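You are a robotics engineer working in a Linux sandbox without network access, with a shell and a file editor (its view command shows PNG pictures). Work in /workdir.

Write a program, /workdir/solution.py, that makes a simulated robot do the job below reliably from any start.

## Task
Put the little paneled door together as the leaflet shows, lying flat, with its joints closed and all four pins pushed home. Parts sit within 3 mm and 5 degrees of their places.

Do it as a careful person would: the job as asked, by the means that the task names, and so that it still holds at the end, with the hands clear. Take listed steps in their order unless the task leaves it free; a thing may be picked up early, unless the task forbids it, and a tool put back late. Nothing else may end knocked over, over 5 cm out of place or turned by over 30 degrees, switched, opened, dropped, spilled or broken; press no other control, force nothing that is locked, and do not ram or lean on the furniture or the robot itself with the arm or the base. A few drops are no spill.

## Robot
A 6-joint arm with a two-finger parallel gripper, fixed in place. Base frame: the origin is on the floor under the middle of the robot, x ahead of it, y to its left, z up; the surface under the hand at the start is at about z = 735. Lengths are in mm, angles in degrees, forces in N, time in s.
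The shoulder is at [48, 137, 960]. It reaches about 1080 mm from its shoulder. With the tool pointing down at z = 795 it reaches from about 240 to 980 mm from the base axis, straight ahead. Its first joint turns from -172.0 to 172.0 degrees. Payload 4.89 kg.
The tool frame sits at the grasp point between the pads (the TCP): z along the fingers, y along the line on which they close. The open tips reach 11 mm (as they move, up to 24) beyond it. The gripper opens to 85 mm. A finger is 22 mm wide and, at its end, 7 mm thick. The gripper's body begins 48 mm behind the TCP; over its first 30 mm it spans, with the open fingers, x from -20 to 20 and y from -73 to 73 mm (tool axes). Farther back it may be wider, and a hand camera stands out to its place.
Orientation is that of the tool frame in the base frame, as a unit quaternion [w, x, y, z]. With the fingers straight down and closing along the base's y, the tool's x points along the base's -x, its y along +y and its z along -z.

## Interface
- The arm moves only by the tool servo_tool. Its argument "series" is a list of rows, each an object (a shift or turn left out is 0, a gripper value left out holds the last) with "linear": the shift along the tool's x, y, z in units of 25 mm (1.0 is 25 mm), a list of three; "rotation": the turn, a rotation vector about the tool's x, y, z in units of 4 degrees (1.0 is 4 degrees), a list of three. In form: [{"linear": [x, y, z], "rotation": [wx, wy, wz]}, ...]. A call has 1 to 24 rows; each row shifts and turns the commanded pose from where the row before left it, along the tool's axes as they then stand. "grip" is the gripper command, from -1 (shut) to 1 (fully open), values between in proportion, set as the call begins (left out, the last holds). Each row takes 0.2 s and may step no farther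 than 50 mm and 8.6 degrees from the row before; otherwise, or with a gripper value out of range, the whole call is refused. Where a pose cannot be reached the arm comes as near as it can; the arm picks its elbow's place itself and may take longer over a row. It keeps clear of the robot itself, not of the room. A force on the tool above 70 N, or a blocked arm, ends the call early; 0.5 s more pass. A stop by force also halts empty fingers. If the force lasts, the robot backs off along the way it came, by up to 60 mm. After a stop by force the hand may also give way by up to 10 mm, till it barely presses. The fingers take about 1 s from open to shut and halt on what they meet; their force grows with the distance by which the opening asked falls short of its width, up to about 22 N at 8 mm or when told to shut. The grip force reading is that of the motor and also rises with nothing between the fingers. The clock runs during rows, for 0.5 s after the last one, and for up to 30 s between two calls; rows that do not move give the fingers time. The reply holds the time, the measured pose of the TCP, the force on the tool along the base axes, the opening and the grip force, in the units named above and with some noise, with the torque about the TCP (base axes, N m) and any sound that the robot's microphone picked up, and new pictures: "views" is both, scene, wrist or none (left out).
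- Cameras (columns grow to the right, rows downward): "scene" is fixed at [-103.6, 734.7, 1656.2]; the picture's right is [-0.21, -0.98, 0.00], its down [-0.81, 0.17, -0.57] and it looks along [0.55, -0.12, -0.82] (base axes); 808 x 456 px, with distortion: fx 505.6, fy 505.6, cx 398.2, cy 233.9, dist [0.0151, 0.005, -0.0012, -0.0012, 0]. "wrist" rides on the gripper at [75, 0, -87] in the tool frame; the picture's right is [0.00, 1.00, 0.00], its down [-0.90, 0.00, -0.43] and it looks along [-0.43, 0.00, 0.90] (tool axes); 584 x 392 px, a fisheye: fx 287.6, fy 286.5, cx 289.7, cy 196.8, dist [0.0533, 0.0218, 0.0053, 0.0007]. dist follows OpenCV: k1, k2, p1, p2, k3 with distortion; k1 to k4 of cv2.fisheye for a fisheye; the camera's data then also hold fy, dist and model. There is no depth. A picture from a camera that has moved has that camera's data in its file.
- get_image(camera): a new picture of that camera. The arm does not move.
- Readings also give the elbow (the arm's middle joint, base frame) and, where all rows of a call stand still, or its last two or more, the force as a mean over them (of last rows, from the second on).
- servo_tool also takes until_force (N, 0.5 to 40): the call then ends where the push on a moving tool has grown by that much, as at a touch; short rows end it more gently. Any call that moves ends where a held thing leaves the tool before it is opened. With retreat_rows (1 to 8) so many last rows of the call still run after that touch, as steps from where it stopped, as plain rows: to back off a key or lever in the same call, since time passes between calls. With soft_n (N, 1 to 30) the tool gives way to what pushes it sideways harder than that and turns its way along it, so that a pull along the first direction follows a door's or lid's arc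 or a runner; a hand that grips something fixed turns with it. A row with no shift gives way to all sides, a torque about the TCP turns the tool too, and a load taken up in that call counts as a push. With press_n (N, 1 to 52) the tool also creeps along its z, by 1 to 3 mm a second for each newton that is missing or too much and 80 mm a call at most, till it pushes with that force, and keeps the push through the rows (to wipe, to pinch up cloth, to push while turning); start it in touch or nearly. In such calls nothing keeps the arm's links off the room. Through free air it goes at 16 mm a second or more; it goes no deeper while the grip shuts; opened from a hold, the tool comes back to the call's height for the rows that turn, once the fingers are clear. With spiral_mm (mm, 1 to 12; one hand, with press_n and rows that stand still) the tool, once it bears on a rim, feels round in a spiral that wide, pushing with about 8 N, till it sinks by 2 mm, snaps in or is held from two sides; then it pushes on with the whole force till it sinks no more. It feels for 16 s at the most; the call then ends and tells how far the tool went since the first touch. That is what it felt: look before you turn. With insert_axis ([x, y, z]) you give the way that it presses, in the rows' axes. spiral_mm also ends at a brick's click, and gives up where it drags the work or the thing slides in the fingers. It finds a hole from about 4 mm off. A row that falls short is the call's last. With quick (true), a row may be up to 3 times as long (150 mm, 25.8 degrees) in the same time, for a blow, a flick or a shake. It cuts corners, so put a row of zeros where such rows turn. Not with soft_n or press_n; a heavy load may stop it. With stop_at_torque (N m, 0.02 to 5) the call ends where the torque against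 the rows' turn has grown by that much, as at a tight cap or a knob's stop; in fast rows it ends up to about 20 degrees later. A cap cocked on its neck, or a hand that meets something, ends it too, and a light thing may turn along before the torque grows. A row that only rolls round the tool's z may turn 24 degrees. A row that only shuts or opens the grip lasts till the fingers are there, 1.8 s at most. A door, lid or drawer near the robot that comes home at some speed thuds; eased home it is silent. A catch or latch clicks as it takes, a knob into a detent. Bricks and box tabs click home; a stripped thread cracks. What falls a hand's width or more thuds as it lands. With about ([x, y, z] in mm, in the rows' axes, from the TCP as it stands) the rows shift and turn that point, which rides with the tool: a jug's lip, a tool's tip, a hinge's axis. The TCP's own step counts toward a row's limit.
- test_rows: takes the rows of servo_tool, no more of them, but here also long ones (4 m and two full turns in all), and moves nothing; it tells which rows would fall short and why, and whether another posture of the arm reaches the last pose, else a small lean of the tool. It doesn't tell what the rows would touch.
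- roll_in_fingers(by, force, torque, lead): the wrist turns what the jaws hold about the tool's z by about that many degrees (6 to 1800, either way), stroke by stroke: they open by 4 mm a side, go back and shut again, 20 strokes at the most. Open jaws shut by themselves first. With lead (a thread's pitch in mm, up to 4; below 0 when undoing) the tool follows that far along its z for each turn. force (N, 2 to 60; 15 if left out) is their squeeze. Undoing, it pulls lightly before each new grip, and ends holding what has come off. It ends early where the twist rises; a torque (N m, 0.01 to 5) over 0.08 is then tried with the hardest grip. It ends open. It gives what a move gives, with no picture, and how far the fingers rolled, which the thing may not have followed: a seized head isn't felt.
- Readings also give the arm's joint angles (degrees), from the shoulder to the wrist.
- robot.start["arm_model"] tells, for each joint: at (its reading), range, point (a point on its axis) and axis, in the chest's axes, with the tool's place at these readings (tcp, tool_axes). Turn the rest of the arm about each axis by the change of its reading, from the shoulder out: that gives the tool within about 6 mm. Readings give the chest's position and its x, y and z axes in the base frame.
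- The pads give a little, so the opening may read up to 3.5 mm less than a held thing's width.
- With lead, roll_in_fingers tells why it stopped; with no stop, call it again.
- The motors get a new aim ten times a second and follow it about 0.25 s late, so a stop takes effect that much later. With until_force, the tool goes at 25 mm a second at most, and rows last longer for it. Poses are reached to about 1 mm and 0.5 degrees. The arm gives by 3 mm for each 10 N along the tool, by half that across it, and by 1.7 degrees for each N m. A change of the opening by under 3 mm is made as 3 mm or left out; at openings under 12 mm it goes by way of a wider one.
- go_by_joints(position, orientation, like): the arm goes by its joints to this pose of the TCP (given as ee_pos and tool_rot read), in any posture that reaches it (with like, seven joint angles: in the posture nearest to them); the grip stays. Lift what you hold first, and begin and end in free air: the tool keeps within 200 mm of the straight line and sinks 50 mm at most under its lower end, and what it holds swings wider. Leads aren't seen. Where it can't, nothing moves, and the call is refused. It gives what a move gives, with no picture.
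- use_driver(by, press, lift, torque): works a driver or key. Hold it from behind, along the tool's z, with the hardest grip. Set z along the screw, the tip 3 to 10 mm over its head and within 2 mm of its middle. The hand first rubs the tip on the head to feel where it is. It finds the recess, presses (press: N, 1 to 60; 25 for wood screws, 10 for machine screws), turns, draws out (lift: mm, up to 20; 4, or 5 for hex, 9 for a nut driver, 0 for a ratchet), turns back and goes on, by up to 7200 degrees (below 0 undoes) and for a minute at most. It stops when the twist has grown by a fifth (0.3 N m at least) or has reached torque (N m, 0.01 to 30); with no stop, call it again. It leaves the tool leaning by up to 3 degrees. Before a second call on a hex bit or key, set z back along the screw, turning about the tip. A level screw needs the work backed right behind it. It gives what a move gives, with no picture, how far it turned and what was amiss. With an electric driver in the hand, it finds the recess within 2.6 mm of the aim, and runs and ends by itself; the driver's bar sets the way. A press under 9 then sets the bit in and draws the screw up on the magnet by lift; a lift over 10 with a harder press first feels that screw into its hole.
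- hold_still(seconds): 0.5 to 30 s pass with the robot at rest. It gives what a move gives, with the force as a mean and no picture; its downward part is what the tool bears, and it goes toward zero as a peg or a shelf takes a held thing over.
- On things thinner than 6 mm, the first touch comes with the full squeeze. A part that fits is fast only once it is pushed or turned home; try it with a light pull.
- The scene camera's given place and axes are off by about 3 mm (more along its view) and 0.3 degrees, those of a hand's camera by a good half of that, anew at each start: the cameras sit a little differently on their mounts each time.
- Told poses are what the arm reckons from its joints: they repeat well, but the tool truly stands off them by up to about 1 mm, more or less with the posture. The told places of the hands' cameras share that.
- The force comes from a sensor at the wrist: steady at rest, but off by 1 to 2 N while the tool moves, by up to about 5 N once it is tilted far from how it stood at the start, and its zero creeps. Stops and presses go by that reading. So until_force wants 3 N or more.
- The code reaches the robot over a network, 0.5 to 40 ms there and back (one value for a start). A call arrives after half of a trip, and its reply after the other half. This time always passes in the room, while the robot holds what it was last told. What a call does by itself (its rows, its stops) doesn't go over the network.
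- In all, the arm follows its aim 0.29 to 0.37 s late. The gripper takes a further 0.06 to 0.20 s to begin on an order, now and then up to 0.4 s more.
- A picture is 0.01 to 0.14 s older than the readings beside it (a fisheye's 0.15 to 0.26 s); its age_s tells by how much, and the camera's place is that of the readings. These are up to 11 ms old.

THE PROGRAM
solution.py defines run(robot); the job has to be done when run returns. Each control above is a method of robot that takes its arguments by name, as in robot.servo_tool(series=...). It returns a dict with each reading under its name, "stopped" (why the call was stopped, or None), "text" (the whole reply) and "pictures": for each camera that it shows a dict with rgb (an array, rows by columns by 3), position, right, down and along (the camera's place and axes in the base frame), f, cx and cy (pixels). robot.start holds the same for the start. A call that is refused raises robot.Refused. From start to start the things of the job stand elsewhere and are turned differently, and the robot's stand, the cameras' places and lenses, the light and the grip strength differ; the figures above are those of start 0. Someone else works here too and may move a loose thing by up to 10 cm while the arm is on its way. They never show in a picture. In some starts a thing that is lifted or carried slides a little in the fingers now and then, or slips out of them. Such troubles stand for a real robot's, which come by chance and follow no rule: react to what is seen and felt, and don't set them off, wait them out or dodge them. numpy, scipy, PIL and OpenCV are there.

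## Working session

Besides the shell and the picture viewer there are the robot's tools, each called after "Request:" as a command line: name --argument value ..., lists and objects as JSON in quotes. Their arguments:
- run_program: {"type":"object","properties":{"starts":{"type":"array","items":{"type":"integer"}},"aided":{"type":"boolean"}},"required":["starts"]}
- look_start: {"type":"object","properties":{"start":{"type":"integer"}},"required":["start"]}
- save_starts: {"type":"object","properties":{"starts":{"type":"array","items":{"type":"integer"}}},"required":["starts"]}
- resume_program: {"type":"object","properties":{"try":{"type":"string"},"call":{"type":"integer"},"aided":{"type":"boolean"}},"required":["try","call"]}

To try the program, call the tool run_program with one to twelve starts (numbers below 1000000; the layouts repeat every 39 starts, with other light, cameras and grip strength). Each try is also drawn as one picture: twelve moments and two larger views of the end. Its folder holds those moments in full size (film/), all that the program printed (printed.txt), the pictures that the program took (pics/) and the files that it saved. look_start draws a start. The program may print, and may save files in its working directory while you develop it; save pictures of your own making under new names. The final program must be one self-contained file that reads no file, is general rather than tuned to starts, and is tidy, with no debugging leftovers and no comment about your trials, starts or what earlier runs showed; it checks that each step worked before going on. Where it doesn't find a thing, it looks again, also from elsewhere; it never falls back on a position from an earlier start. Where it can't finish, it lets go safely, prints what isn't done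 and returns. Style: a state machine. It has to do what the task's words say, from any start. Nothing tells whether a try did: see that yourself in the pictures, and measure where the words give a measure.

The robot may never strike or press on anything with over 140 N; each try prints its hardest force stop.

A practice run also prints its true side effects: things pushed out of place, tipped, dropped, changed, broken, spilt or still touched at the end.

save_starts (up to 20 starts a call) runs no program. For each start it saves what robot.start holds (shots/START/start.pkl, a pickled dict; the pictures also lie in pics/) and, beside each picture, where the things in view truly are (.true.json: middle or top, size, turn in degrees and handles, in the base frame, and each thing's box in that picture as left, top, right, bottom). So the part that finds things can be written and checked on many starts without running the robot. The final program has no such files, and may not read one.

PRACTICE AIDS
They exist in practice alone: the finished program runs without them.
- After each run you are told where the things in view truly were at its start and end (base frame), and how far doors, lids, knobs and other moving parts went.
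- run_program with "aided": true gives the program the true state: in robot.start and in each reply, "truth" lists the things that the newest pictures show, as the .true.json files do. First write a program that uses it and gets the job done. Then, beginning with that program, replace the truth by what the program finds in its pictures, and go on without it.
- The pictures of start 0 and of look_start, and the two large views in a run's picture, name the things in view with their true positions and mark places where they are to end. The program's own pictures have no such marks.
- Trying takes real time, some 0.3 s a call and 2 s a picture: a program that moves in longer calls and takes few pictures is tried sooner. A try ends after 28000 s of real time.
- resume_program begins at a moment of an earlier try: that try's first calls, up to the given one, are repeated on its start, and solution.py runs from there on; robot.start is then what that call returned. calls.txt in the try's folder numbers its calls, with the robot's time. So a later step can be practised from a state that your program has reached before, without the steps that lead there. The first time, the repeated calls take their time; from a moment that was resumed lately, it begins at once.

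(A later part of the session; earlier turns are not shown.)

```bash
cd /workdir; python3 -c "
import cv2,numpy as np,glob
f=sorted(glob.glob('runs/005_start1/pics/*wrist.png'));print(f)
ims=[cv2.putText(cv2.resize(cv2.imread(x)[::-1,::-1],None,fx=1.4,fy=1.4,interpolation=cv2.INTER_CUBIC),x[-13:-10],(5,20),0,.7,(0,0,255),2) for x in [f[i] for i in (1,2,3,4,5,6,7,9)]]
cv2.imwrite('v/a.png',np.vstack([np.hstack(ims[i:i+2])[100:500] for i in range(0,8,2)]))
"
```

```text
['runs/005_start1/pics/000_wrist.png', 'runs/005_start1/pics/003_wrist.png', 'runs/005_start1/pics/006_wrist.png', 'runs/005_start1/pics/009_wrist.png', 'runs/005_start1/pics/012_wrist.png', 'runs/005_start1/pics/015_wrist.png', 'runs/005_start1/pics/018_wrist.png', 'runs/005_start1/pics/021_wrist.png', 'runs/005_start1/pics/024_wrist.png', 'runs/005_start1/pics/025_wrist.png', 'runs/005_start1/pics/039_wrist.png', 'runs/005_start1/pics/040_wrist.png', 'runs/005_start1/pics/041_wrist.png']
```

View /workdir/v/a.png

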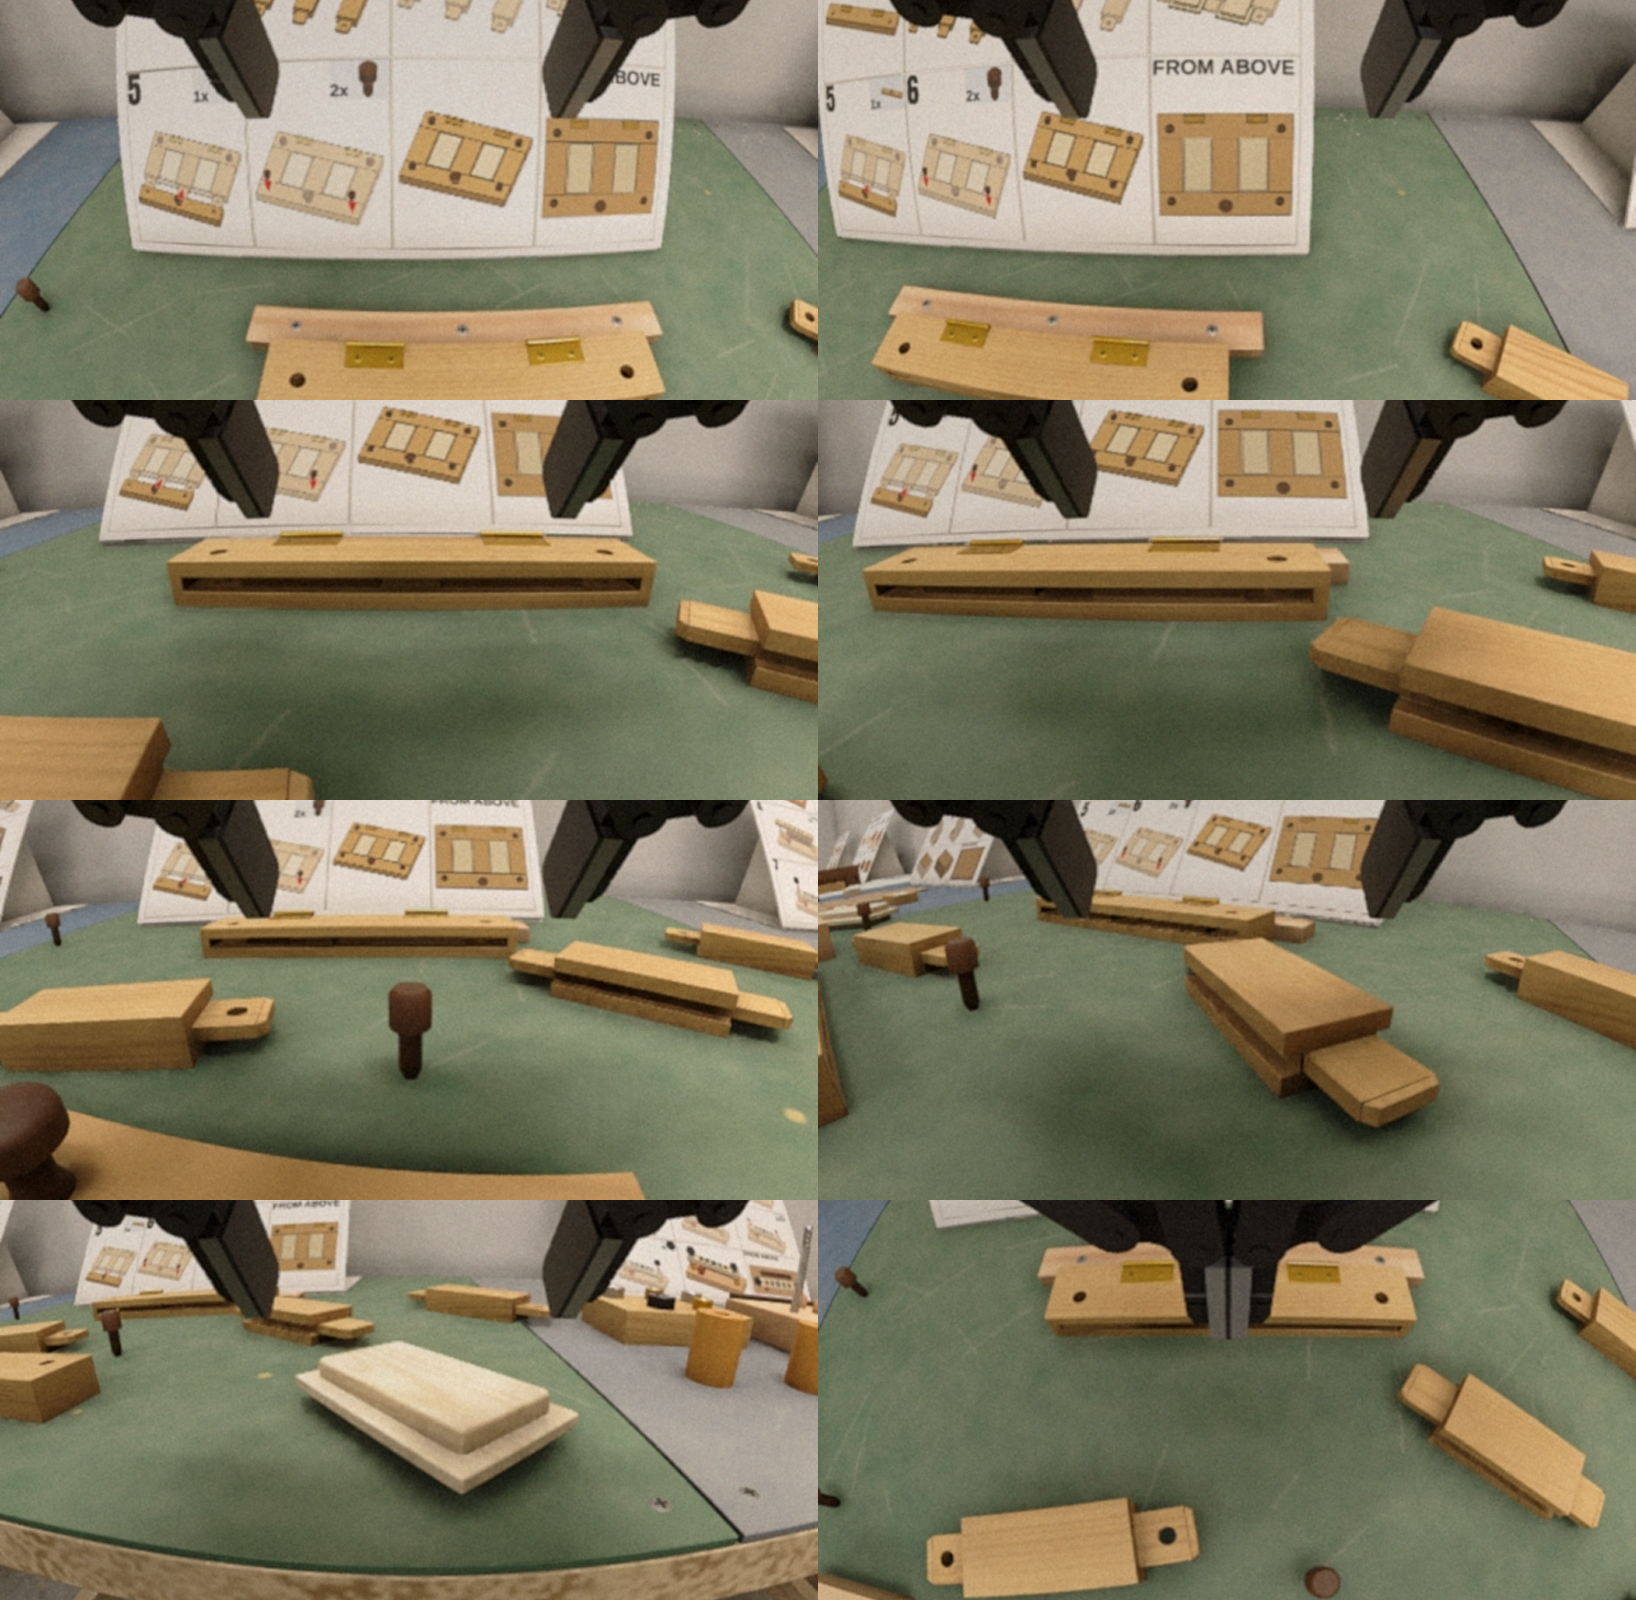

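```bash
cd /workdir; cat > lib.py <<'E'
import numpy as np, json, sys
sys.path.insert(0,'/workdir')
from scipy.spatial.transform import Rotation as Rot
from cam import *
np.set_printoptions(suppress=True,precision=2,linewidth=200)
def Rz(a): return Rot.from_euler('z',a,degrees=True).as_matrix()
def Ry(a): return Rot.from_euler('y',a,degrees=True).as_matrix()
def Rx(a): return Rot.from_euler('x',a,degrees=True).as_matrix()
DOWN=np.diag([-1.,1,-1])
def ori(yaw,lean=0): return Rz(yaw)@Ry(-lean)@DOWN
Z={'linear':[0,0,0]}
class Arm:
    def __init__(s,robot):
        s.r=robot;s.take(robot.start);s.sync();s.B=np.eye(3);s.H=np.zeros(3);s.q=False
    def sync(s): s.cp,s.cR=s.p.copy(),s.R.copy()
    def take(s,o):
        s.o=o;s.p=np.array(o['ee_pos'],float);q=o['tool_rot'];s.R=Rot.from_quat([*q[1:],q[0]]).as_matrix();return o
    def rows(s,p,R,step=40,turn=7.5):
        p0,R0=s.cp,s.cR
        d=np.array(p,float)-p0;w=Rot.from_matrix(R0.T@R).as_rotvec(degrees=True)
        n=max(1,int(np.ceil(max(np.linalg.norm(d)/step,np.linalg.norm(w)/turn))))
        out=[]
        for i in range(n):
            Ri=R0@Rot.from_rotvec(w*i/n,degrees=True).as_matrix()
            out.append(({'linear':(Ri.T@d/n/25).tolist(),'rotation':(w/n/4).tolist()},p0+d*(i+1)/n,R0@Rot.from_rotvec(w*(i+1)/n,degrees=True).as_matrix()))
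        return out
    def go(s,p,R=None,step=40,turn=7.5,settle=0,**kw):
        R=s.cR if R is None else R;p=np.array(p,float)
        rows=s.rows(p,R,step,turn)
        while len(rows)+settle>24:
            s.take(s.r.servo_tool(series=[r[0] for r in rows[:18]]));s.cp,s.cR=rows[17][1:];rows=rows[18:]
        o=s.take(s.r.servo_tool(series=[r[0] for r in rows]+[Z]*settle,**kw));s.cp,s.cR=p,R
        extra=[l for l in o['text'].split('\n') if l.split(':')[0] not in('time_s','ee_pos','tool_rot','wrist_force','ft_torque','opening','gripper_force','joint angles','elbow','chest position','chest axes',"joints allow a turn about the tool's z of",'mean force')]
        if not s.q or extra: print('at',(s.p-s.H)@s.B,'err',(s.p-p)@s.B,Rot.from_matrix(s.R@R.T).as_rotvec(degrees=True)@s.B,'F',np.array(o.get('mean force',o['wrist_force']))@s.B,'T',np.array(o['ft_torque'])@s.B,'op',o['opening'],o['gripper_force'],'t',o['time_s'],extra,flush=True)
        if o['stopped']: s.sync()
        return o
    def grip(s,w,**kw): return s.go(s.cp,grip=w/42.6-1,**kw)
E
cat > solution.py <<'E'
import sys
sys.path.insert(0,'/workdir')
from lib import *
def run(robot):
    a=Arm(robot)
    H=np.array([578,576,735.]);B=Rz(-51);a.H=H;a.B=B
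    W=lambda u,v,z:H+B@np.array([u,v,z])
    R=ori(39)
    rng=np.random.default_rng(0)
    for i in range(14):
        a.go(W(rng.uniform(-200,200),rng.uniform(-300,-50),rng.uniform(100,200)),ori(rng.uniform(-20,100),rng.uniform(-15,15)),settle=i%2*2)
    a.go(W(0,-75,50),R)
    for w in(85,70,55,40,25,14,0):
        a.grip(w)
        a.go(W(0,-75,30),R)
        a.go(W(0,-75,5),R,step=2,until_force=4)
        a.go(a.cp,settle=3)
        a.go(W(0,-75,40),R,settle=2)
    print(a.o['text'])
    # is the hinge stile loose?
    a.go(W(130,0,60),R);a.go(W(130,0,30),R);a.go(W(108,0,30),R,step=2,until_force=10,views='wrist')
    print([t for t in a.o['truth'] if 'hinge' in t['name']])
    a.go(W(130,0,30),R);a.go(W(130,0,80),R)
E

```

```text
(no output)
```

Request:
run_program --starts '[1]' --aided true

```text
start 1: the program ran to its end; ended at 88 s after 55 calls; force stops 0; side effects: none; picture: runs/006_start1/film.png
truly, at the start (base frame, mm): knob stile middle [377.0, 450.0, 756.0], turned 124.0 degrees; drilled end rail middle [407.0, 552.0, 746.0], turned 50.0 degrees; drilled end rail middle [753.0, 318.0, 746.0], turned 1.0 degrees; double-grooved rail middle [602.0, 390.0, 746.0], turned -178.0 degrees; raised panel middle [250.0, 765.0, 746.0], turned 72.0 degrees; raised panel middle [541.0, 219.0, 746.0], turned -11.0 degrees; walnut pin middle [307.0, 689.0, 751.0], turned 135.0 degrees; walnut pin middle [407.0, 834.0, 751.0], turned -43.0 degrees; walnut pin middle [176.0, 687.0, 751.0], turned 45.0 degrees; walnut pin middle [480.0, 445.0, 751.0], turned -87.0 degrees; pin holder middle [268.0, 604.0, 750.0], turned -51.0 degrees; hinge stile middle [578.0, 576.0, 746.0], turned -51.0 degrees
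truly, at the end (base frame, mm): knob stile middle [377.0, 450.0, 756.0], turned 124.0 degrees; drilled end rail middle [407.0, 552.0, 746.0], turned 50.0 degrees; drilled end rail middle [753.0, 318.0, 746.0], turned 1.0 degrees; double-grooved rail middle [602.0, 390.0, 746.0], turned -178.0 degrees; raised panel middle [541.0, 219.0, 746.0], turned -11.0 degrees; walnut pin middle [480.0, 445.0, 751.0], turned -87.0 degrees; hinge stile middle [569.0, 587.0, 746.0], turned -51.0 degrees; leaflet middle [699.0, 730.0, 868.0], turned -50.0 degrees; medium drill bushing middle [794.0, 203.0, 757.0], turned -51.0 degrees; large drill bushing middle [772.0, 159.0, 757.0], turned -51.0 degrees; small drill bushing middle [820.0, 170.0, 757.0], turned -51.0 degrees; bushing holder middle [803.0, 157.0, 748.0], turned -51.0 degrees; turned spacer middle [688.0, 116.0, 755.0], turned -51.0 degrees; small drill bushing middle [799.0, 126.0, 757.0], turned -51.0 degrees; medium drill bushing middle [846.0, 137.0, 757.0], turned -51.0 degrees; pin holder middle [268.0, 604.0, 750.0], turned -51.0 degrees
truly, parts that move: brown mailer right inner wall turns from 90 (shut) to 0 (open) degrees: -0 at the start, -0 to -0 on the way, -0 at the end; brown mailer right wall top turns from 90 (shut) to 0 (open) degrees: -0 at the start, -0 to -0 on the way, -0 at the end
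3  0.01] op 14.3 0.0 t 71.5 ["stopped in row 5: the force on the tool changed by as much as was asked; the commanded pose now lies on the row's line, as far along as the tool got"]
at [  0.27 -74.98  24.1 ] err [0. 0. 0.] [ 0.11 -0.04  0.  ] F [0.01 0.3  0.31] T [-0.02  0.02  0.01] op 14.3 0.0 t 72.9 []
at [  0.05 -74.93  39.6 ] err [ 0.05  0.07 -0.4 ] [ 0.11 -0.04 -0.1 ] F [ 0.02 -0.2  -0.18] T [-0.02  0.02 -0.01] op 14.3 0.1 t 74.2 []
at [  0.05 -74.93  39.6 ] err [ 0.05  0.07 -0.4 ] [ 0.11 -0.04 -0.1 ] F [ 0.09 -0.03 -0.28] T [-0.01  0.01 -0.01] op 0.0 16.4 t 75.4 []
at [  0.04 -74.79  30.3 ] err [0.04 0.21 0.3 ] [ 0.11 -0.04 -0.1 ] F [0.27 0.17 0.3 ] T [-0.02  0.03  0.01] op 0.0 16.5 t 76.3 []
at [  0.1  -74.72  23.9 ] err [ 0.1   0.28 18.9 ] [ 0.11 -0.04 -0.1 ] F [0.05 0.22 0.6 ] T [-0.01  0.01  0.01] op 0.0 16.9 t 78.0 ["stopped in row 6: the force on the tool changed by as much as was asked; the commanded pose now lies on the row's line, as far along as the tool got"]
at [  0.1  -74.72  24.  ] err [0.  0.  0.1] [0. 0. 0.] F [0.14 0.11 0.21] T [0.02 0.01 0.01] op 0.0 16.2 t 79.5 []
at [ -0.1  -74.81  39.6 ] err [-0.1   0.19 -0.4 ] [ 0.11 -0.04 -0.1 ] F [-0.07  0.17 -0.31] T [-0.08 -0.   -0.02] op 0.0 16.5 t 80.7 []
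time_s: 80.7
ee_pos: [519.8, 529.0, 774.6]
tool_rot: [0.001, -0.333, 0.943, 0.0]
wrist_force: [0.4, 0.4, -0.6]
mean force: [0.09, 0.16, -0.31]
ft_torque: [-0.05, 0.06, -0.02]
opening: 0.0
gripper_force: 16.5
joint angles: [38.0, 42.9, 0.0, 87.6, 130.6, 90.1, -0.9]
elbow: [283.8, 184.1, 1271.1]
joints allow a turn about the tool's z of: [170.0, -170.0]
chest position: [-0.1, -0.2, 960.0]
chest axes: [[1.0, 0.0, 0.0], [0.0, 1.0, 0.0], [0.0, 0.0, 1.0]]
at [130.43   0.41  59.8 ] err [ 0.43  0.41 -0.2 ] [-0.07  0.15  0.01] F [ 0.17 -0.27  0.1 ] T [0.03 0.01 0.  ] op 0.0 16.6 t 82.2 []
at [129.83  -0.65  29.6 ] err [-0.17 -0.65 -0.4 ] [-0.11  0.04  0.01] F [0.14 0.01 0.1 ] T [-0.    0.03  0.01] op 0.0 16.5 t 83.0 []
at [108.24  -0.28  29.7 ] err [ 0.24 -0.28 -0.3 ] [0.   0.   0.01] F [0.47 0.9  0.  ] T [-0.1   0.08  0.01] op 0.0 17.0 t 86.1 []
[{'name': 'hinge stile', 'centre': [569.0, 587.0, 746.0], 'size': [220.0, 40.0, 22.0], 'yaw': -51.0, 'tilt': 0, 'foot_top_z': [735.0, 757.0]}]
at [129.94   0.29  30.  ] err [-0.06  0.29  0.  ] [0.04 0.11 0.01] F [-0.08  0.06 -0.2 ] T [-0.01 -0.02  0.  ] op 0.0 16.3 t 87.0 []
at [130.13   0.52  79.4 ] err [ 0.13  0.52 -0.6 ] [0.   0.   0.01] F [-0.01  0.14 -0.4 ] T [-0.03  0.01 -0.02] op 0.0 16.1 t 88.0 []
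```

```bash
cd /workdir; cut -c1-260 runs/006*/printed.txt
```

```text
at [  55.26 -232.87  103.8 ] err [ 0.48 -0.32 -0.3 ] [-0.25  0.23  0.12] F [-0.26  0.47  0.3 ] T [-0.07 -0.04 -0.02] op 85.3 0.1 t 2.1 []
at [ 164.71 -148.56  172.9 ] err [-0.39 -0.22 -0.05] [-0.13 -0.03 -0.16] F [-0.55  1.01  0.14] T [-0.13 -0.08 -0.04] op 85.3 0.1 t 5.0 []
at [ 126.02 -299.95  185.6 ] err [-0.32 -0.64 -0.14] [-0.09 -0.16 -0.28] F [-0.2   0.55 -0.4 ] T [-0.07 -0.02 -0.02] op 85.3 0.1 t 7.4 []
at [-130.22  -84.22  153.6 ] err [-0.48 -0.01 -0.55] [-0.05  0.13 -0.1 ] F [-0.26  0.21  0.07] T [ 0.04  0.02 -0.02] op 85.3 0.0 t 10.3 []
at [-188.58 -268.32  167.  ] err [ 0.09  0.61 -0.06] [ 0.14 -0.2  -0.28] F [ 0.14  0.66 -0.3 ] T [-0.09  0.05  0.  ] op 85.3 0.1 t 12.1 []
at [-46.39 -50.45 197.7 ] err [ 0.14  0.25 -0.38] [ 0.03 -0.05  0.05] F [-0.02  0.6   0.23] T [-0.02 -0.04 -0.02] op 85.3 0.1 t 14.6 []
at [  75.49 -202.81  113.2 ] err [ 0.12 -0.04 -0.31] [ 0.06  0.04 -0.09] F [0.17 0.37 0.2 ] T [-0.06  0.02 -0.01] op 85.3 0.1 t 16.4 []
at [ -75.71 -178.67  188.6 ] err [ 0.19 -0.13 -0.35] [-0.1  -0.26  0.11] F [-0.3   0.2  -0.15] T [-0.02  0.04 -0.01] op 85.3 0.2 t 18.5 []
at [  28.75 -218.74  159.4 ] err [ 0.14  0.79 -0.03] [ 0.04 -0.15 -0.04] F [-0.26  0.47  0.3 ] T [-0.08 -0.05 -0.01] op 85.3 0.1 t 21.2 []
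at [ 156.14 -242.89  162.1 ] err [ 0.03  0.32 -0.22] [ 0.08 -0.15  0.  ] F [ 0.12  0.31 -0.06] T [-0.08 -0.05 -0.01] op 85.3 0.1 t 23.2 []
at [ 114.46 -240.02  187.7 ] err [-0.38  0.14  0.05] [ 0.14 -0.28 -0.01] F [ 0.25  0.31 -0.2 ] T [-0.03  0.06 -0.02] op 85.3 0.2 t 24.5 []
at [-140.29 -186.59  179.2 ] err [-0.4   0.82 -0.43] [-0.12  0.07  0.06] F [-0.58 -0.08  0.19] T [ 0.02  0.04 -0.01] op 85.3 0.0 t 27.0 []
at [ -38.08 -249.94  109.  ] err [ 0.1   0.43 -0.08] [0.15 0.22 0.09] F [0.05 0.22 0.2 ] T [-0.03  0.01  0.  ] op 85.3 0.0 t 28.8 []
at [  68.72 -249.95  194.4 ] err [-0.08  0.17  0.19] [-0.05 -0.06  0.1 ] F [ 0.34 -0.64 -0.22] T [-0.    0.04 -0.01] op 85.3 0.0 t 30.7 []
at [ -0.59 -74.93  49.8 ] err [-0.59  0.07 -0.2 ] [-0.15 -0.07 -0.1 ] F [ 0.3  -0.11  0.1 ] T [0.02 0.05 0.  ] op 85.3 0.0 t 32.8 []
at [ -0.38 -74.84  49.9 ] err [-0.38  0.16 -0.1 ] [ 0.07 -0.15 -0.1 ] F [ 0.25 -0.07 -0.03] T [ 0.01  0.04 -0.01] op 85.3 0.0 t 33.6 []
at [ -0.19 -74.6   30.4 ] err [-0.19  0.4   0.4 ] [-0.04 -0.11 -0.1 ] F [0.02 0.5  0.1 ] T [-0.07  0.01  0.  ] op 85.3 0.0 t 34.5 []
at [  0.25 -74.06  10.5 ] err [0.25 0.94 5.5 ] [ 0.   0.  -0.1] F [0.16 0.51 0.6 ] T [-0.06  0.04  0.01] op 85.3 0.3 t 37.6 ["stopped in row 13: the force on the tool changed by as much as was asked; the commanded pose now lies on the row's line, as far along 
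at [  0.25 -74.06  10.5 ] err [0. 0. 0.] [ 0.11 -0.04  0.  ] F [0.19 0.39 0.51] T [-0.04  0.02  0.01] op 85.3 0.1 t 39.1 []
at [ -0.12 -75.31  40.  ] err [-0.12 -0.31  0.  ] [ 0.07 -0.15 -0.1 ] F [-0.2   0.11 -0.19] T [-0.07 -0.02 -0.01] op 85.3 0.0 t 40.3 []
at [ -0.12 -75.31  40.  ] err [-0.12 -0.31  0.  ] [ 0.07 -0.15 -0.1 ] F [-0.2   0.34 -0.38] T [-0.04  0.01 -0.02] op 70.5 0.0 t 41.6 []
at [ -0.23 -74.96  30.5 ] err [-0.23  0.04  0.5 ] [ 0.07 -0.15 -0.1 ] F [0.03 0.36 0.1 ] T [-0.06  0.02  0.  ] op 70.5 0.0 t 42.5 []
at [ -0.18 -75.39  16.  ] err [-0.18 -0.39 11.  ] [ 0.   0.  -0.1] F [0.1  0.44 0.7 ] T [-0.04  0.02  0.01] op 70.5 0.6 t 45.0 ["stopped in row 10: the force on the tool changed by as much as was asked; the commanded pose now lies on the row's line, as far alo
at [ -0.18 -75.39  16.  ] err [0. 0. 0.] [ 0.11 -0.04  0.  ] F [-0.06  0.36  0.31] T [-0.04  0.    0.01] op 70.5 0.4 t 46.5 []
at [ -0.18 -75.39  39.6 ] err [-0.18 -0.39 -0.4 ] [ 0.07 -0.15 -0.1 ] F [ 0.17  0.04 -0.52] T [-0.07  0.01 -0.02] op 70.5 0.0 t 47.7 []
at [ -0.25 -75.46  39.5 ] err [-0.25 -0.46 -0.5 ] [ 0.07 -0.15 -0.1 ] F [ 0.2   0.34 -0.71] T [-0.05  0.02 -0.02] op 55.1 0.0 t 49.0 []
at [ -0.34 -75.26  30.1 ] err [-0.34 -0.26  0.1 ] [ 0.07 -0.15 -0.1 ] F [0. 0. 0.] T [0.01 0.   0.01] op 55.1 0.0 t 49.8 []
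at [ -0.3 -74.9  19.8] err [-0.3  0.1 14.8] [ 0.   0.  -0.1] F [0.13 0.16 0.5 ] T [0.03 0.02 0.01] op 55.1 0.2 t 51.9 ["stopped in row 8: the force on the tool changed by as much as was asked; the commanded pose now lies on the row's line, as far along as the 
at [ -0.38 -74.84  19.8 ] err [-0.08  0.06  0.  ] [ 0.07 -0.15 -0.  ] F [0.24 0.22 0.49] T [-0.02  0.03  0.02] op 55.1 0.1 t 53.4 []
at [  0.18 -75.42  40.1 ] err [ 0.18 -0.42  0.1 ] [ 0.07 -0.15 -0.1 ] F [-0.06  0.13 -0.3 ] T [-0.04 -0.03 -0.01] op 55.1 0.1 t 54.6 []
at [  0.1  -75.36  40.1 ] err [ 0.1  -0.36  0.1 ] [ 0.07 -0.15  0.41] F [-0.22  0.13 -0.45] T [-0.   -0.05 -0.01] op 40.3 0.0 t 55.9 []
at [  0.23 -75.2   30.1 ] err [ 0.23 -0.2   0.1 ] [ 0.07 -0.15  0.41] F [ 0.23 -0.19  0.1 ] T [0.03 0.03 0.01] op 40.3 0.1 t 56.7 []
at [  0.23 -75.2   22.3 ] err [ 0.23 -0.2  17.3 ] [0.   0.   0.41] F [-0.12  0.48  0.5 ] T [-0.05 -0.01  0.  ] op 40.3 0.0 t 58.5 ["stopped in row 6: the force on the tool changed by as much as was asked; the commanded pose now lies on the row's line, as far a
at [  0.15 -75.14  22.3 ] err [-0.08  0.06  0.  ] [ 0.07 -0.15  0.  ] F [-0.12  0.14  0.17] T [-0.03 -0.01  0.  ] op 40.3 0.1 t 60.0 []
at [  0.38 -75.33  39.9 ] err [ 0.38 -0.33 -0.1 ] [ 0.11 -0.04 -0.1 ] F [ 0.05  0.03 -0.39] T [-0.04  0.01  0.  ] op 40.3 0.1 t 61.3 []
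at [  0.38 -75.33  39.9 ] err [ 0.38 -0.33 -0.1 ] [ 0.11 -0.04 -0.1 ] F [-0.14  0.24 -0.56] T [-0.03 -0.01 -0.01] op 25.2 0.0 t 62.5 []
at [  0.15 -75.14  29.8 ] err [ 0.15 -0.14 -0.2 ] [ 0.11 -0.04 -0.1 ] F [0.1  0.44 0.1 ] T [-0.06  0.04  0.01] op 25.2 0.0 t 63.4 []
at [  0.07 -75.07  23.9 ] err [ 0.07 -0.07 18.9 ] [ 0.   0.  -0.1] F [0.11 0.3  0.5 ] T [-0.02  0.01  0.  ] op 25.2 0.0 t 65.0 ["stopped in row 6: the force on the tool changed by as much as was asked; the commanded pose now lies on the row's line, as far alon
at [  0.07 -75.07  23.9 ] err [0. 0. 0.] [ 0.11 -0.04  0.  ] F [0.21 0.1  0.2 ] T [0.   0.02 0.01] op 25.2 0.1 t 66.5 []
at [  0.15 -75.14  39.5 ] err [ 0.15 -0.14 -0.5 ] [ 0.11 -0.04 -0.1 ] F [-0.16  0.04 -0.56] T [-0.    0.01 -0.01] op 25.2 0.1 t 67.8 []
at [  0.15 -75.14  39.5 ] err [ 0.15 -0.14 -0.5 ] [ 0.11 -0.04 -0.1 ] F [-0.12  0.02 -0.68] T [ 0.03  0.   -0.01] op 14.3 0.0 t 69.0 []
at [ -0.16 -74.89  30.  ] err [-0.16  0.11  0.  ] [ 0.11 -0.04 -0.1 ] F [0.2  0.09 0.1 ] T [-0.01  0.03  0.01] op 14.3 0.0 t 69.9 []
at [  0.27 -74.98  24.1 ] err [ 0.27  0.02 19.1 ] [ 0.   0.  -0.1] F [0.03 0.36 0.2 ] T [-0.03  0.03  0.01] op 14.3 0.0 t 71.5 ["stopped in row 5: the force on the tool changed by as much as was asked; the commanded pose now lies on the row's line, as far alon
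at [  0.27 -74.98  24.1 ] err [0. 0. 0.] [ 0.11 -0.04  0.  ] F [0.01 0.3  0.31] T [-0.02  0.02  0.01] op 14.3 0.0 t 72.9 []
at [  0.05 -74.93  39.6 ] err [ 0.05  0.07 -0.4 ] [ 0.11 -0.04 -0.1 ] F [ 0.02 -0.2  -0.18] T [-0.02  0.02 -0.01] op 14.3 0.1 t 74.2 []
at [  0.05 -74.93  39.6 ] err [ 0.05  0.07 -0.4 ] [ 0.11 -0.04 -0.1 ] F [ 0.09 -0.03 -0.28] T [-0.01  0.01 -0.01] op 0.0 16.4 t 75.4 []
at [  0.04 -74.79  30.3 ] err [0.04 0.21 0.3 ] [ 0.11 -0.04 -0.1 ] F [0.27 0.17 0.3 ] T [-0.02  0.03  0.01] op 0.0 16.5 t 76.3 []
at [  0.1  -74.72  23.9 ] err [ 0.1   0.28 18.9 ] [ 0.11 -0.04 -0.1 ] F [0.05 0.22 0.6 ] T [-0.01  0.01  0.01] op 0.0 16.9 t 78.0 ["stopped in row 6: the force on the tool changed by as much as was asked; the commanded pose now lies on the row's line, as far a
at [  0.1  -74.72  24.  ] err [0.  0.  0.1] [0. 0. 0.] F [0.14 0.11 0.21] T [0.02 0.01 0.01] op 0.0 16.2 t 79.5 []
at [ -0.1  -74.81  39.6 ] err [-0.1   0.19 -0.4 ] [ 0.11 -0.04 -0.1 ] F [-0.07  0.17 -0.31] T [-0.08 -0.   -0.02] op 0.0 16.5 t 80.7 []
time_s: 80.7
ee_pos: [519.8, 529.0, 774.6]
tool_rot: [0.001, -0.333, 0.943, 0.0]
wrist_force: [0.4, 0.4, -0.6]
mean force: [0.09, 0.16, -0.31]
ft_torque: [-0.05, 0.06, -0.02]
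opening: 0.0
gripper_force: 16.5
joint angles: [38.0, 42.9, 0.0, 87.6, 130.6, 90.1, -0.9]
elbow: [283.8, 184.1, 1271.1]
joints allow a turn about the tool's z of: [170.0, -170.0]
chest position: [-0.1, -0.2, 960.0]
chest axes: [[1.0, 0.0, 0.0], [0.0, 1.0, 0.0], [0.0, 0.0, 1.0]]
at [130.43   0.41  59.8 ] err [ 0.43  0.41 -0.2 ] [-0.07  0.15  0.01] F [ 0.17 -0.27  0.1 ] T [0.03 0.01 0.  ] op 0.0 16.6 t 82.2 []
at [129.83  -0.65  29.6 ] err [-0.17 -0.65 -0.4 ] [-0.11  0.04  0.01] F [0.14 0.01 0.1 ] T [-0.    0.03  0.01] op 0.0 16.5 t 83.0 []
at [108.24  -0.28  29.7 ] err [ 0.24 -0.28 -0.3 ] [0.   0.   0.01] F [0.47 0.9  0.  ] T [-0.1   0.08  0.01] op 0.0 17.0 t 86.1 []
[{'name': 'hinge stile', 'centre': [569.0, 587.0, 746.0], 'size': [220.0, 40.0, 22.0], 'yaw': -51.0, 'tilt': 0, 'foot_top_z': [735.0, 757.0]}]
at [129.94   0.29  30.  ] err [-0.06  0.29  0.  ] [0.04 0.11 0.01] F [-0.08  0.06 -0.2 ] T [-0.01 -0.02  0.  ] op 0.0 16.3 t 87.0 []
at [130.13   0.52  79.4 ] err [ 0.13  0.52 -0.6 ] [0.   0.   0.01] F [-0.01  0.14 -0.4 ] T [-0.03  0.01 -0.02] op 0.0 16.1 t 88.0 []
```

```bash
cd /workdir; python3 - <<'E'
import re
s=open('lib.py').read()
s=s.replace("        o=s.take(s.r.servo_tool(series=[r[0] for r in rows]+[Z]*settle,**kw));s.cp,s.cR=p,R","        p0=s.cp;o=s.take(s.r.servo_tool(series=[r[0] for r in rows]+[Z]*settle,**kw));s.cp,s.cR=p,R")
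s=s.replace("        if o['stopped']: s.sync()","""        if o['stopped']:
            d=p-p0;n=np.linalg.norm(d)
            if n>1e-6 and "row's line" in o['text']: s.cp=p0+d*((s.p-p0)@d)/n/n
            else: s.sync()""")
s=s.replace("extra,flush","[e[:150] for e in extra],flush")
s=s.replace("""if not s.q or extra: print('at',(s.p-s.H)@s.B,'err',(s.p-p)@s.B,Rot.from_matrix(s.R@R.T).as_rotvec(degrees=True)@s.B,'F',np.array(o.get('mean force',o['wrist_force']))@s.B,'T',np.array(o['ft_torque'])@s.B,'op',o['opening'],o['gripper_force'],'t',o['time_s'],""","""if not s.q or extra or 'until_force' in kw or 'grip' in kw: print('at',((s.p-s.H)@s.B).round(1),'err',((s.p-p)@s.B).round(1),'F',(np.array(o.get('mean force',o['wrist_force']))@s.B).round(1),'op',o['opening'],o['gripper_force'],'t',o['time_s'],""")
s=s.replace("[e[:150] for e in extra]","[e[:22] if 'as much as was asked' in e else e[:250] for e in extra]")
open('lib.py','w').write(s)
E
cat > solution.py <<'E'
import sys
sys.path.insert(0,'/workdir')
from lib import *
def run(robot):
    a=Arm(robot)
    Y=-51.3
    H=np.array([578,576,735.]);B=Rz(Y);a.H=H;a.B=B;a.q=True
    W=lambda u,v,z:H+B@np.array([u,v,z])
    R=ori(Y+90)
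    def up(z=100): a.go([a.cp[0],a.cp[1],735+z])
    def pick(x,y,yaw,z,w):
        up();a.go([x,y,835],ori(yaw),grip=w/42.6-1);a.go([x,y,735+z],step=20);a.grip(0);up()
    def truth():
        o=robot.get_image(camera='scene')
        for t in o['truth']:
            c=(np.array(t['centre'])-H)@B
            if abs(c[0])<125 and c[1]>-230: print('   ',t['name'],c.round(1),t['yaw']-Y,t['tilt'])
    def rail(x,y,yaw,u):
        print('RAIL',u)
        pick(x,y,yaw,25.3,60)
        a.go(W(u,-100,100),R);a.go(W(u,-100,32),views='wrist');a.go(W(u,-100,25.5),step=4,views='wrist')
        a.go(W(u,-60,25.5),step=3,until_force=8,views='both');a.go(a.cp,settle=2);a.grip(60);up();truth()
    def pin(x,y,u,v):
        print('PIN',u,v)
        pick(x,y,39,43.5,30)
        a.go(W(u,v,100),R);a.go(W(u,v,70),views='wrist')
        a.go(W(u,v,46),step=2,until_force=5,views='wrist');a.go(W(u,v,46),step=1,until_force=15,views='wrist');a.go(a.cp,settle=2);a.grip(30);up();truth()
    rail(407,552,50+90,-90)
    pick(480,445,39,43.5,30);a.go(W(180,-250,100));a.go(W(180,-250,50));a.go(W(180,-250,41),step=1,until_force=3);a.grip(30);up();a.go(a.cp,views='both')
    rail(602,390,92,0)
    rail(753,318,-89,90)
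    pin(307,689,-90,-5)
    pin(176,687,90,-5)
    a.go(W(0,-70,130),R,views='both',grip=1)
E

```

```text
(no output)
```

Request:
run_program --starts '[1]' --aided true

```text
start 1: the program ran to its end; ended at 118 s after 77 calls; force stops 0; side effects: none; picture: runs/007_start1/film.png
truly, at the start (base frame, mm): knob stile middle [377.0, 450.0, 756.0], turned 124.0 degrees; drilled end rail middle [407.0, 552.0, 746.0], turned 50.0 degrees; drilled end rail middle [753.0, 318.0, 746.0], turned 1.0 degrees; double-grooved rail middle [602.0, 390.0, 746.0], turned -178.0 degrees; raised panel middle [250.0, 765.0, 746.0], turned 72.0 degrees; raised panel middle [541.0, 219.0, 746.0], turned -11.0 degrees; walnut pin middle [307.0, 689.0, 751.0], turned 135.0 degrees; walnut pin middle [407.0, 834.0, 751.0], turned -43.0 degrees; walnut pin middle [176.0, 687.0, 751.0], turned 45.0 degrees; walnut pin middle [480.0, 445.0, 751.0], turned -87.0 degrees; pin holder middle [268.0, 604.0, 750.0], turned -51.0 degrees; hinge stile middle [578.0, 576.0, 746.0], turned -51.0 degrees
truly, at the end (base frame, mm): knob stile middle [377.0, 450.0, 756.0], turned 124.0 degrees; drilled end rail middle [472.0, 605.0, 746.0], turned -51.0 degrees; drilled end rail middle [583.0, 464.0, 746.0], turned 128.0 degrees; double-grooved rail middle [527.0, 535.0, 746.0], turned 128.0 degrees; raised panel middle [250.0, 765.0, 746.0], turned 72.0 degrees; raised panel middle [541.0, 219.0, 746.0], turned -11.0 degrees; walnut pin middle [519.0, 642.0, 753.0], turned 136.0 degrees; walnut pin middle [407.0, 834.0, 751.0], turned -43.0 degrees; walnut pin middle [630.0, 501.0, 753.0], turned 46.0 degrees; walnut pin middle [495.0, 279.0, 752.0],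 turned -87.0 degrees; hinge stile middle [578.0, 575.0, 746.0], turned -52.0 degrees; leaflet middle [699.0, 730.0, 868.0], turned -50.0 degrees; pin holder middle [268.0, 604.0, 750.0], turned -51.0 degrees; medium drill bushing middle [794.0, 203.0, 757.0], turned -51.0 degrees
truly, parts that move: brown mailer right lid wing turns from 90 (shut) to 0 (open) degrees: 0 at the start, 0 to 0 on the way, 0 at the end
0.6] op 60.3 0.0 t 55.7 []
    drilled end rail [-89.7 -64.   11. ] 0.29999999999999716 0
    double-grooved rail [  0.7 -64.7  11. ] 179.3 0
    hinge stile [ 0.6  0.8 11. ] 0.29999999999999716 0
    leaflet [-44.5 190.7 133. ] 1.2999999999999972 0
RAIL 90
at [311.4 -25.  100.2] err [ 0.6 -0.2  0.2] F [-0.3  0.5  0.1] op 60.3 0.0 t 61.9 []
at [311.2 -25.1  25.4] err [ 0.5 -0.4  0.1] F [0.1 0.2 0. ] op 40.0 22.3 t 64.7 []
at [ 90.2 -64.   25.5] err [ 0.2 -4.   0. ] F [ 0.8 -0.1  0.3] op 40.0 23.4 t 75.7 ['stopped in row 14: the']
at [ 90.2 -64.   25.5] err [0.2 0.  0. ] F [ 0.1 -0.   0.1] op 60.3 0.1 t 78.2 []
    drilled end rail [-89.7 -64.   11. ] 0.29999999999999716 0
    drilled end rail [ 90.4 -64.7  11. ] 179.3 0
    double-grooved rail [  0.7 -64.7  11. ] 179.3 0
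    hinge stile [ 0.6  0.8 11. ] -0.7000000000000028 0
    leaflet [-44.5 190.7 133. ] 1.2999999999999972 0
PIN -90 -5
at [-257.1 -139.4   99.5] err [ 0.5  1.5 -0.5] F [ 0.   0.4 -0.2] op 30.4 0.0 t 83.5 []
at [-257.3 -140.3   43.4] err [ 0.3  0.5 -0.1] F [-0.   0.4  0.4] op 14.0 23.0 t 87.0 []
at [-89.5  -4.4  46.1] err [0.5 0.6 0.1] F [0.2 0.4 0.5] op 14.0 23.6 t 93.8 []
at [-89.5  -4.4  46. ] err [0.5 0.6 0. ] F [0.2 0.3 1. ] op 14.0 22.5 t 94.7 []
at [-89.5  -4.4  46. ] err [0.5 0.6 0. ] F [0.2 0.2 0.6] op 29.6 0.1 t 97.2 []
    drilled end rail [-88.9 -64.6  11. ] 0.29999999999999716 0
    drilled end rail [ 90.4 -64.7  11. ] 179.3 0
    double-grooved rail [  0.7 -64.7  11. ] 180.3 0
    walnut pin [-89.2  -4.2  18. ] 187.3 0
    hinge stile [ 0.6  0.8 11. ] 0.29999999999999716 0
    leaflet [-44.5 190.7 133. ] 1.2999999999999972 0
PIN 90 -5
at [-338.4 -243.5   99.4] err [-0.5  0.9 -0.6] F [-0.1  0.2 -0.2] op 29.6 0.0 t 101.7 []
at [-338.5 -243.3   43.5] err [-0.5  1.1  0. ] F [ 0.  -0.2  0.2] op 14.0 22.7 t 104.4 []
at [90.5 -4.8 46.6] err [0.5 0.2 0.6] F [0.  0.2 0.1] op 14.0 23.1 t 112.6 []
at [90.4 -4.9 46.5] err [0.4 0.1 0.5] F [-0.1  0.2 -0.1] op 14.0 22.7 t 113.5 []
at [90.5 -4.8 46.5] err [0.5 0.2 0.5] F [-0.1  0.2 -0. ] op 29.6 0.1 t 116.0 []
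    drilled end rail [-88.9 -64.6  11. ] 0.29999999999999716 0
    drilled end rail [ 90.5 -66.1  11. ] 179.3 0
    double-grooved rail [  0.1 -65.4  11. ] 179.3 0
    walnut pin [-88.4  -4.8  18. ] 187.3 0
    walnut pin [91.  -6.3 18. ] 97.3 0
    hinge stile [ 0.8 -0.6 11. ] -0.7000000000000028 0
    leaflet [-44.5 190.7 133. ] 1.2999999999999972 0
at [  0.4 -70.2 129.9] err [ 0.4 -0.2 -0.1] F [ 0.3  0.2 -0.4] op 85.3 0.1 t 118.3 []
```

```bash
cd /workdir; head -32 runs/007*/printed.txt | cut -c1-260 
```

```text
RAIL -90
at [ -88.2 -148.2   99.6] err [-0.   0.3 -0.4] F [ 0.4  0.2 -0.4] op 60.3 0.2 t 6.3 []
at [ -87.9 -148.1   25.3] err [0.3 0.3 0. ] F [0.2 0.1 0.4] op 40.0 22.4 t 9.3 []
at [-89.4 -64.7  25.5] err [ 0.6 -4.7  0. ] F [-0.1 -0.4 -0.6] op 40.0 22.7 t 19.4 ['stopped in row 14: the']
at [-89.5 -64.8  25.6] err [ 0.5 -0.1  0.1] F [0.1 0.2 0.1] op 60.3 0.1 t 22.2 []
    drilled end rail [-89.7 -64.   11. ] 0.29999999999999716 0
    walnut pin [  41.  -158.4   16. ] -35.7 0
    hinge stile [ 0.6  0.8 11. ] 0.29999999999999716 0
    leaflet [-44.5 190.7 133. ] 1.2999999999999972 0
at [  41.8 -159.2  100.4] err [ 0.8 -0.8  0.4] F [ 0.   0.4 -0.1] op 30.4 0.0 t 25.8 []
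at [  41.3 -158.8   43.2] err [ 0.3 -0.4 -0.3] F [-0.1  0.5  0.3] op 14.0 23.0 t 28.5 []
at [ 180.1 -251.    43.2] err [ 0.1 -1.   2.2] F [-0.2  0.1  0.4] op 14.0 22.6 t 34.7 ['stopped in row 9: the ']
at [ 180.1 -251.    43.2] err [ 0.1 -1.   0. ] F [-0.2  0.3  0.3] op 29.9 0.1 t 36.1 []
RAIL 0
at [160.2 -98.2 100.3] err [-0.  -0.6  0.3] F [ 0.2 -0.  -0.1] op 60.1 0.0 t 41.2 []
at [160.4 -98.   25. ] err [ 0.2 -0.4 -0.3] F [0.4 0.3 0.2] op 40.0 22.7 t 44.1 []
at [  0.1 -64.7  25. ] err [ 0.1 -4.7 -0.5] F [ 0.1 -0.7 -1.4] op 40.0 22.7 t 53.2 ['stopped in row 14: the']
at [  0.1 -64.8  25.4] err [ 0.1 -0.1 -0.1] F [ 0.2  0.1 -0.6] op 60.3 0.0 t 55.7 []
    drilled end rail [-89.7 -64.   11. ] 0.29999999999999716 0
    double-grooved rail [  0.7 -64.7  11. ] 179.3 0
    hinge stile [ 0.6  0.8 11. ] 0.29999999999999716 0
    leaflet [-44.5 190.7 133. ] 1.2999999999999972 0
RAIL 90
at [311.4 -25.  100.2] err [ 0.6 -0.2  0.2] F [-0.3  0.5  0.1] op 60.3 0.0 t 61.9 []
at [311.2 -25.1  25.4] err [ 0.5 -0.4  0.1] F [0.1 0.2 0. ] op 40.0 22.3 t 64.7 []
at [ 90.2 -64.   25.5] err [ 0.2 -4.   0. ] F [ 0.8 -0.1  0.3] op 40.0 23.4 t 75.7 ['stopped in row 14: the']
at [ 90.2 -64.   25.5] err [0.2 0.  0. ] F [ 0.1 -0.   0.1] op 60.3 0.1 t 78.2 []
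    drilled end rail [-89.7 -64.   11. ] 0.29999999999999716 0
    drilled end rail [ 90.4 -64.7  11. ] 179.3 0
    double-grooved rail [  0.7 -64.7  11. ] 179.3 0
    hinge stile [ 0.6  0.8 11. ] -0.7000000000000028 0
    leaflet [-44.5 190.7 133. ] 1.2999999999999972 0
```

```bash
cd /workdir; cat > mont.py <<'E'
import cv2,numpy as np,glob,sys
def mont(files,cols=3,sc=1.0,crop=None,flip=True,out='v/a.png'):
    ims=[]
    for x in files:
        im=cv2.imread(x)
        if crop: im=im[crop[0]:crop[1],crop[2]:crop[3]]
        if flip and 'wrist' in x: im=im[::-1,::-1]
        im=cv2.resize(im,None,fx=sc,fy=sc,interpolation=cv2.INTER_CUBIC)
        ims.append(cv2.putText(im,x.split('/')[-1][:-4],(5,20),0,.6,(0,0,255),2))
    while len(ims)%cols: ims.append(ims[0]*0)
    cv2.imwrite(out,np.vstack([np.hstack(ims[i:i+cols]) for i in range(0,len(ims),cols)]))
E
python3 -c "
from mont import *
f=sorted(glob.glob('runs/007_start1/pics/*wrist.png'));print([x[-13:-10] for x in f])
mont([f[i] for i in (1,2,3,8,9,10,11,13,17)])"; tail -5 runs/007_start1/calls.txt
```

```text
['000', '009', '010', '011', '028', '036', '037', '039', '052', '053', '054', '066', '068', '069', '082', '083', '085', '090']
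73 114.8 s servo_tool
74 116.0 s servo_tool
75 117.1 s servo_tool
76 117.1 s get_image
77 118.3 s servo_tool
```

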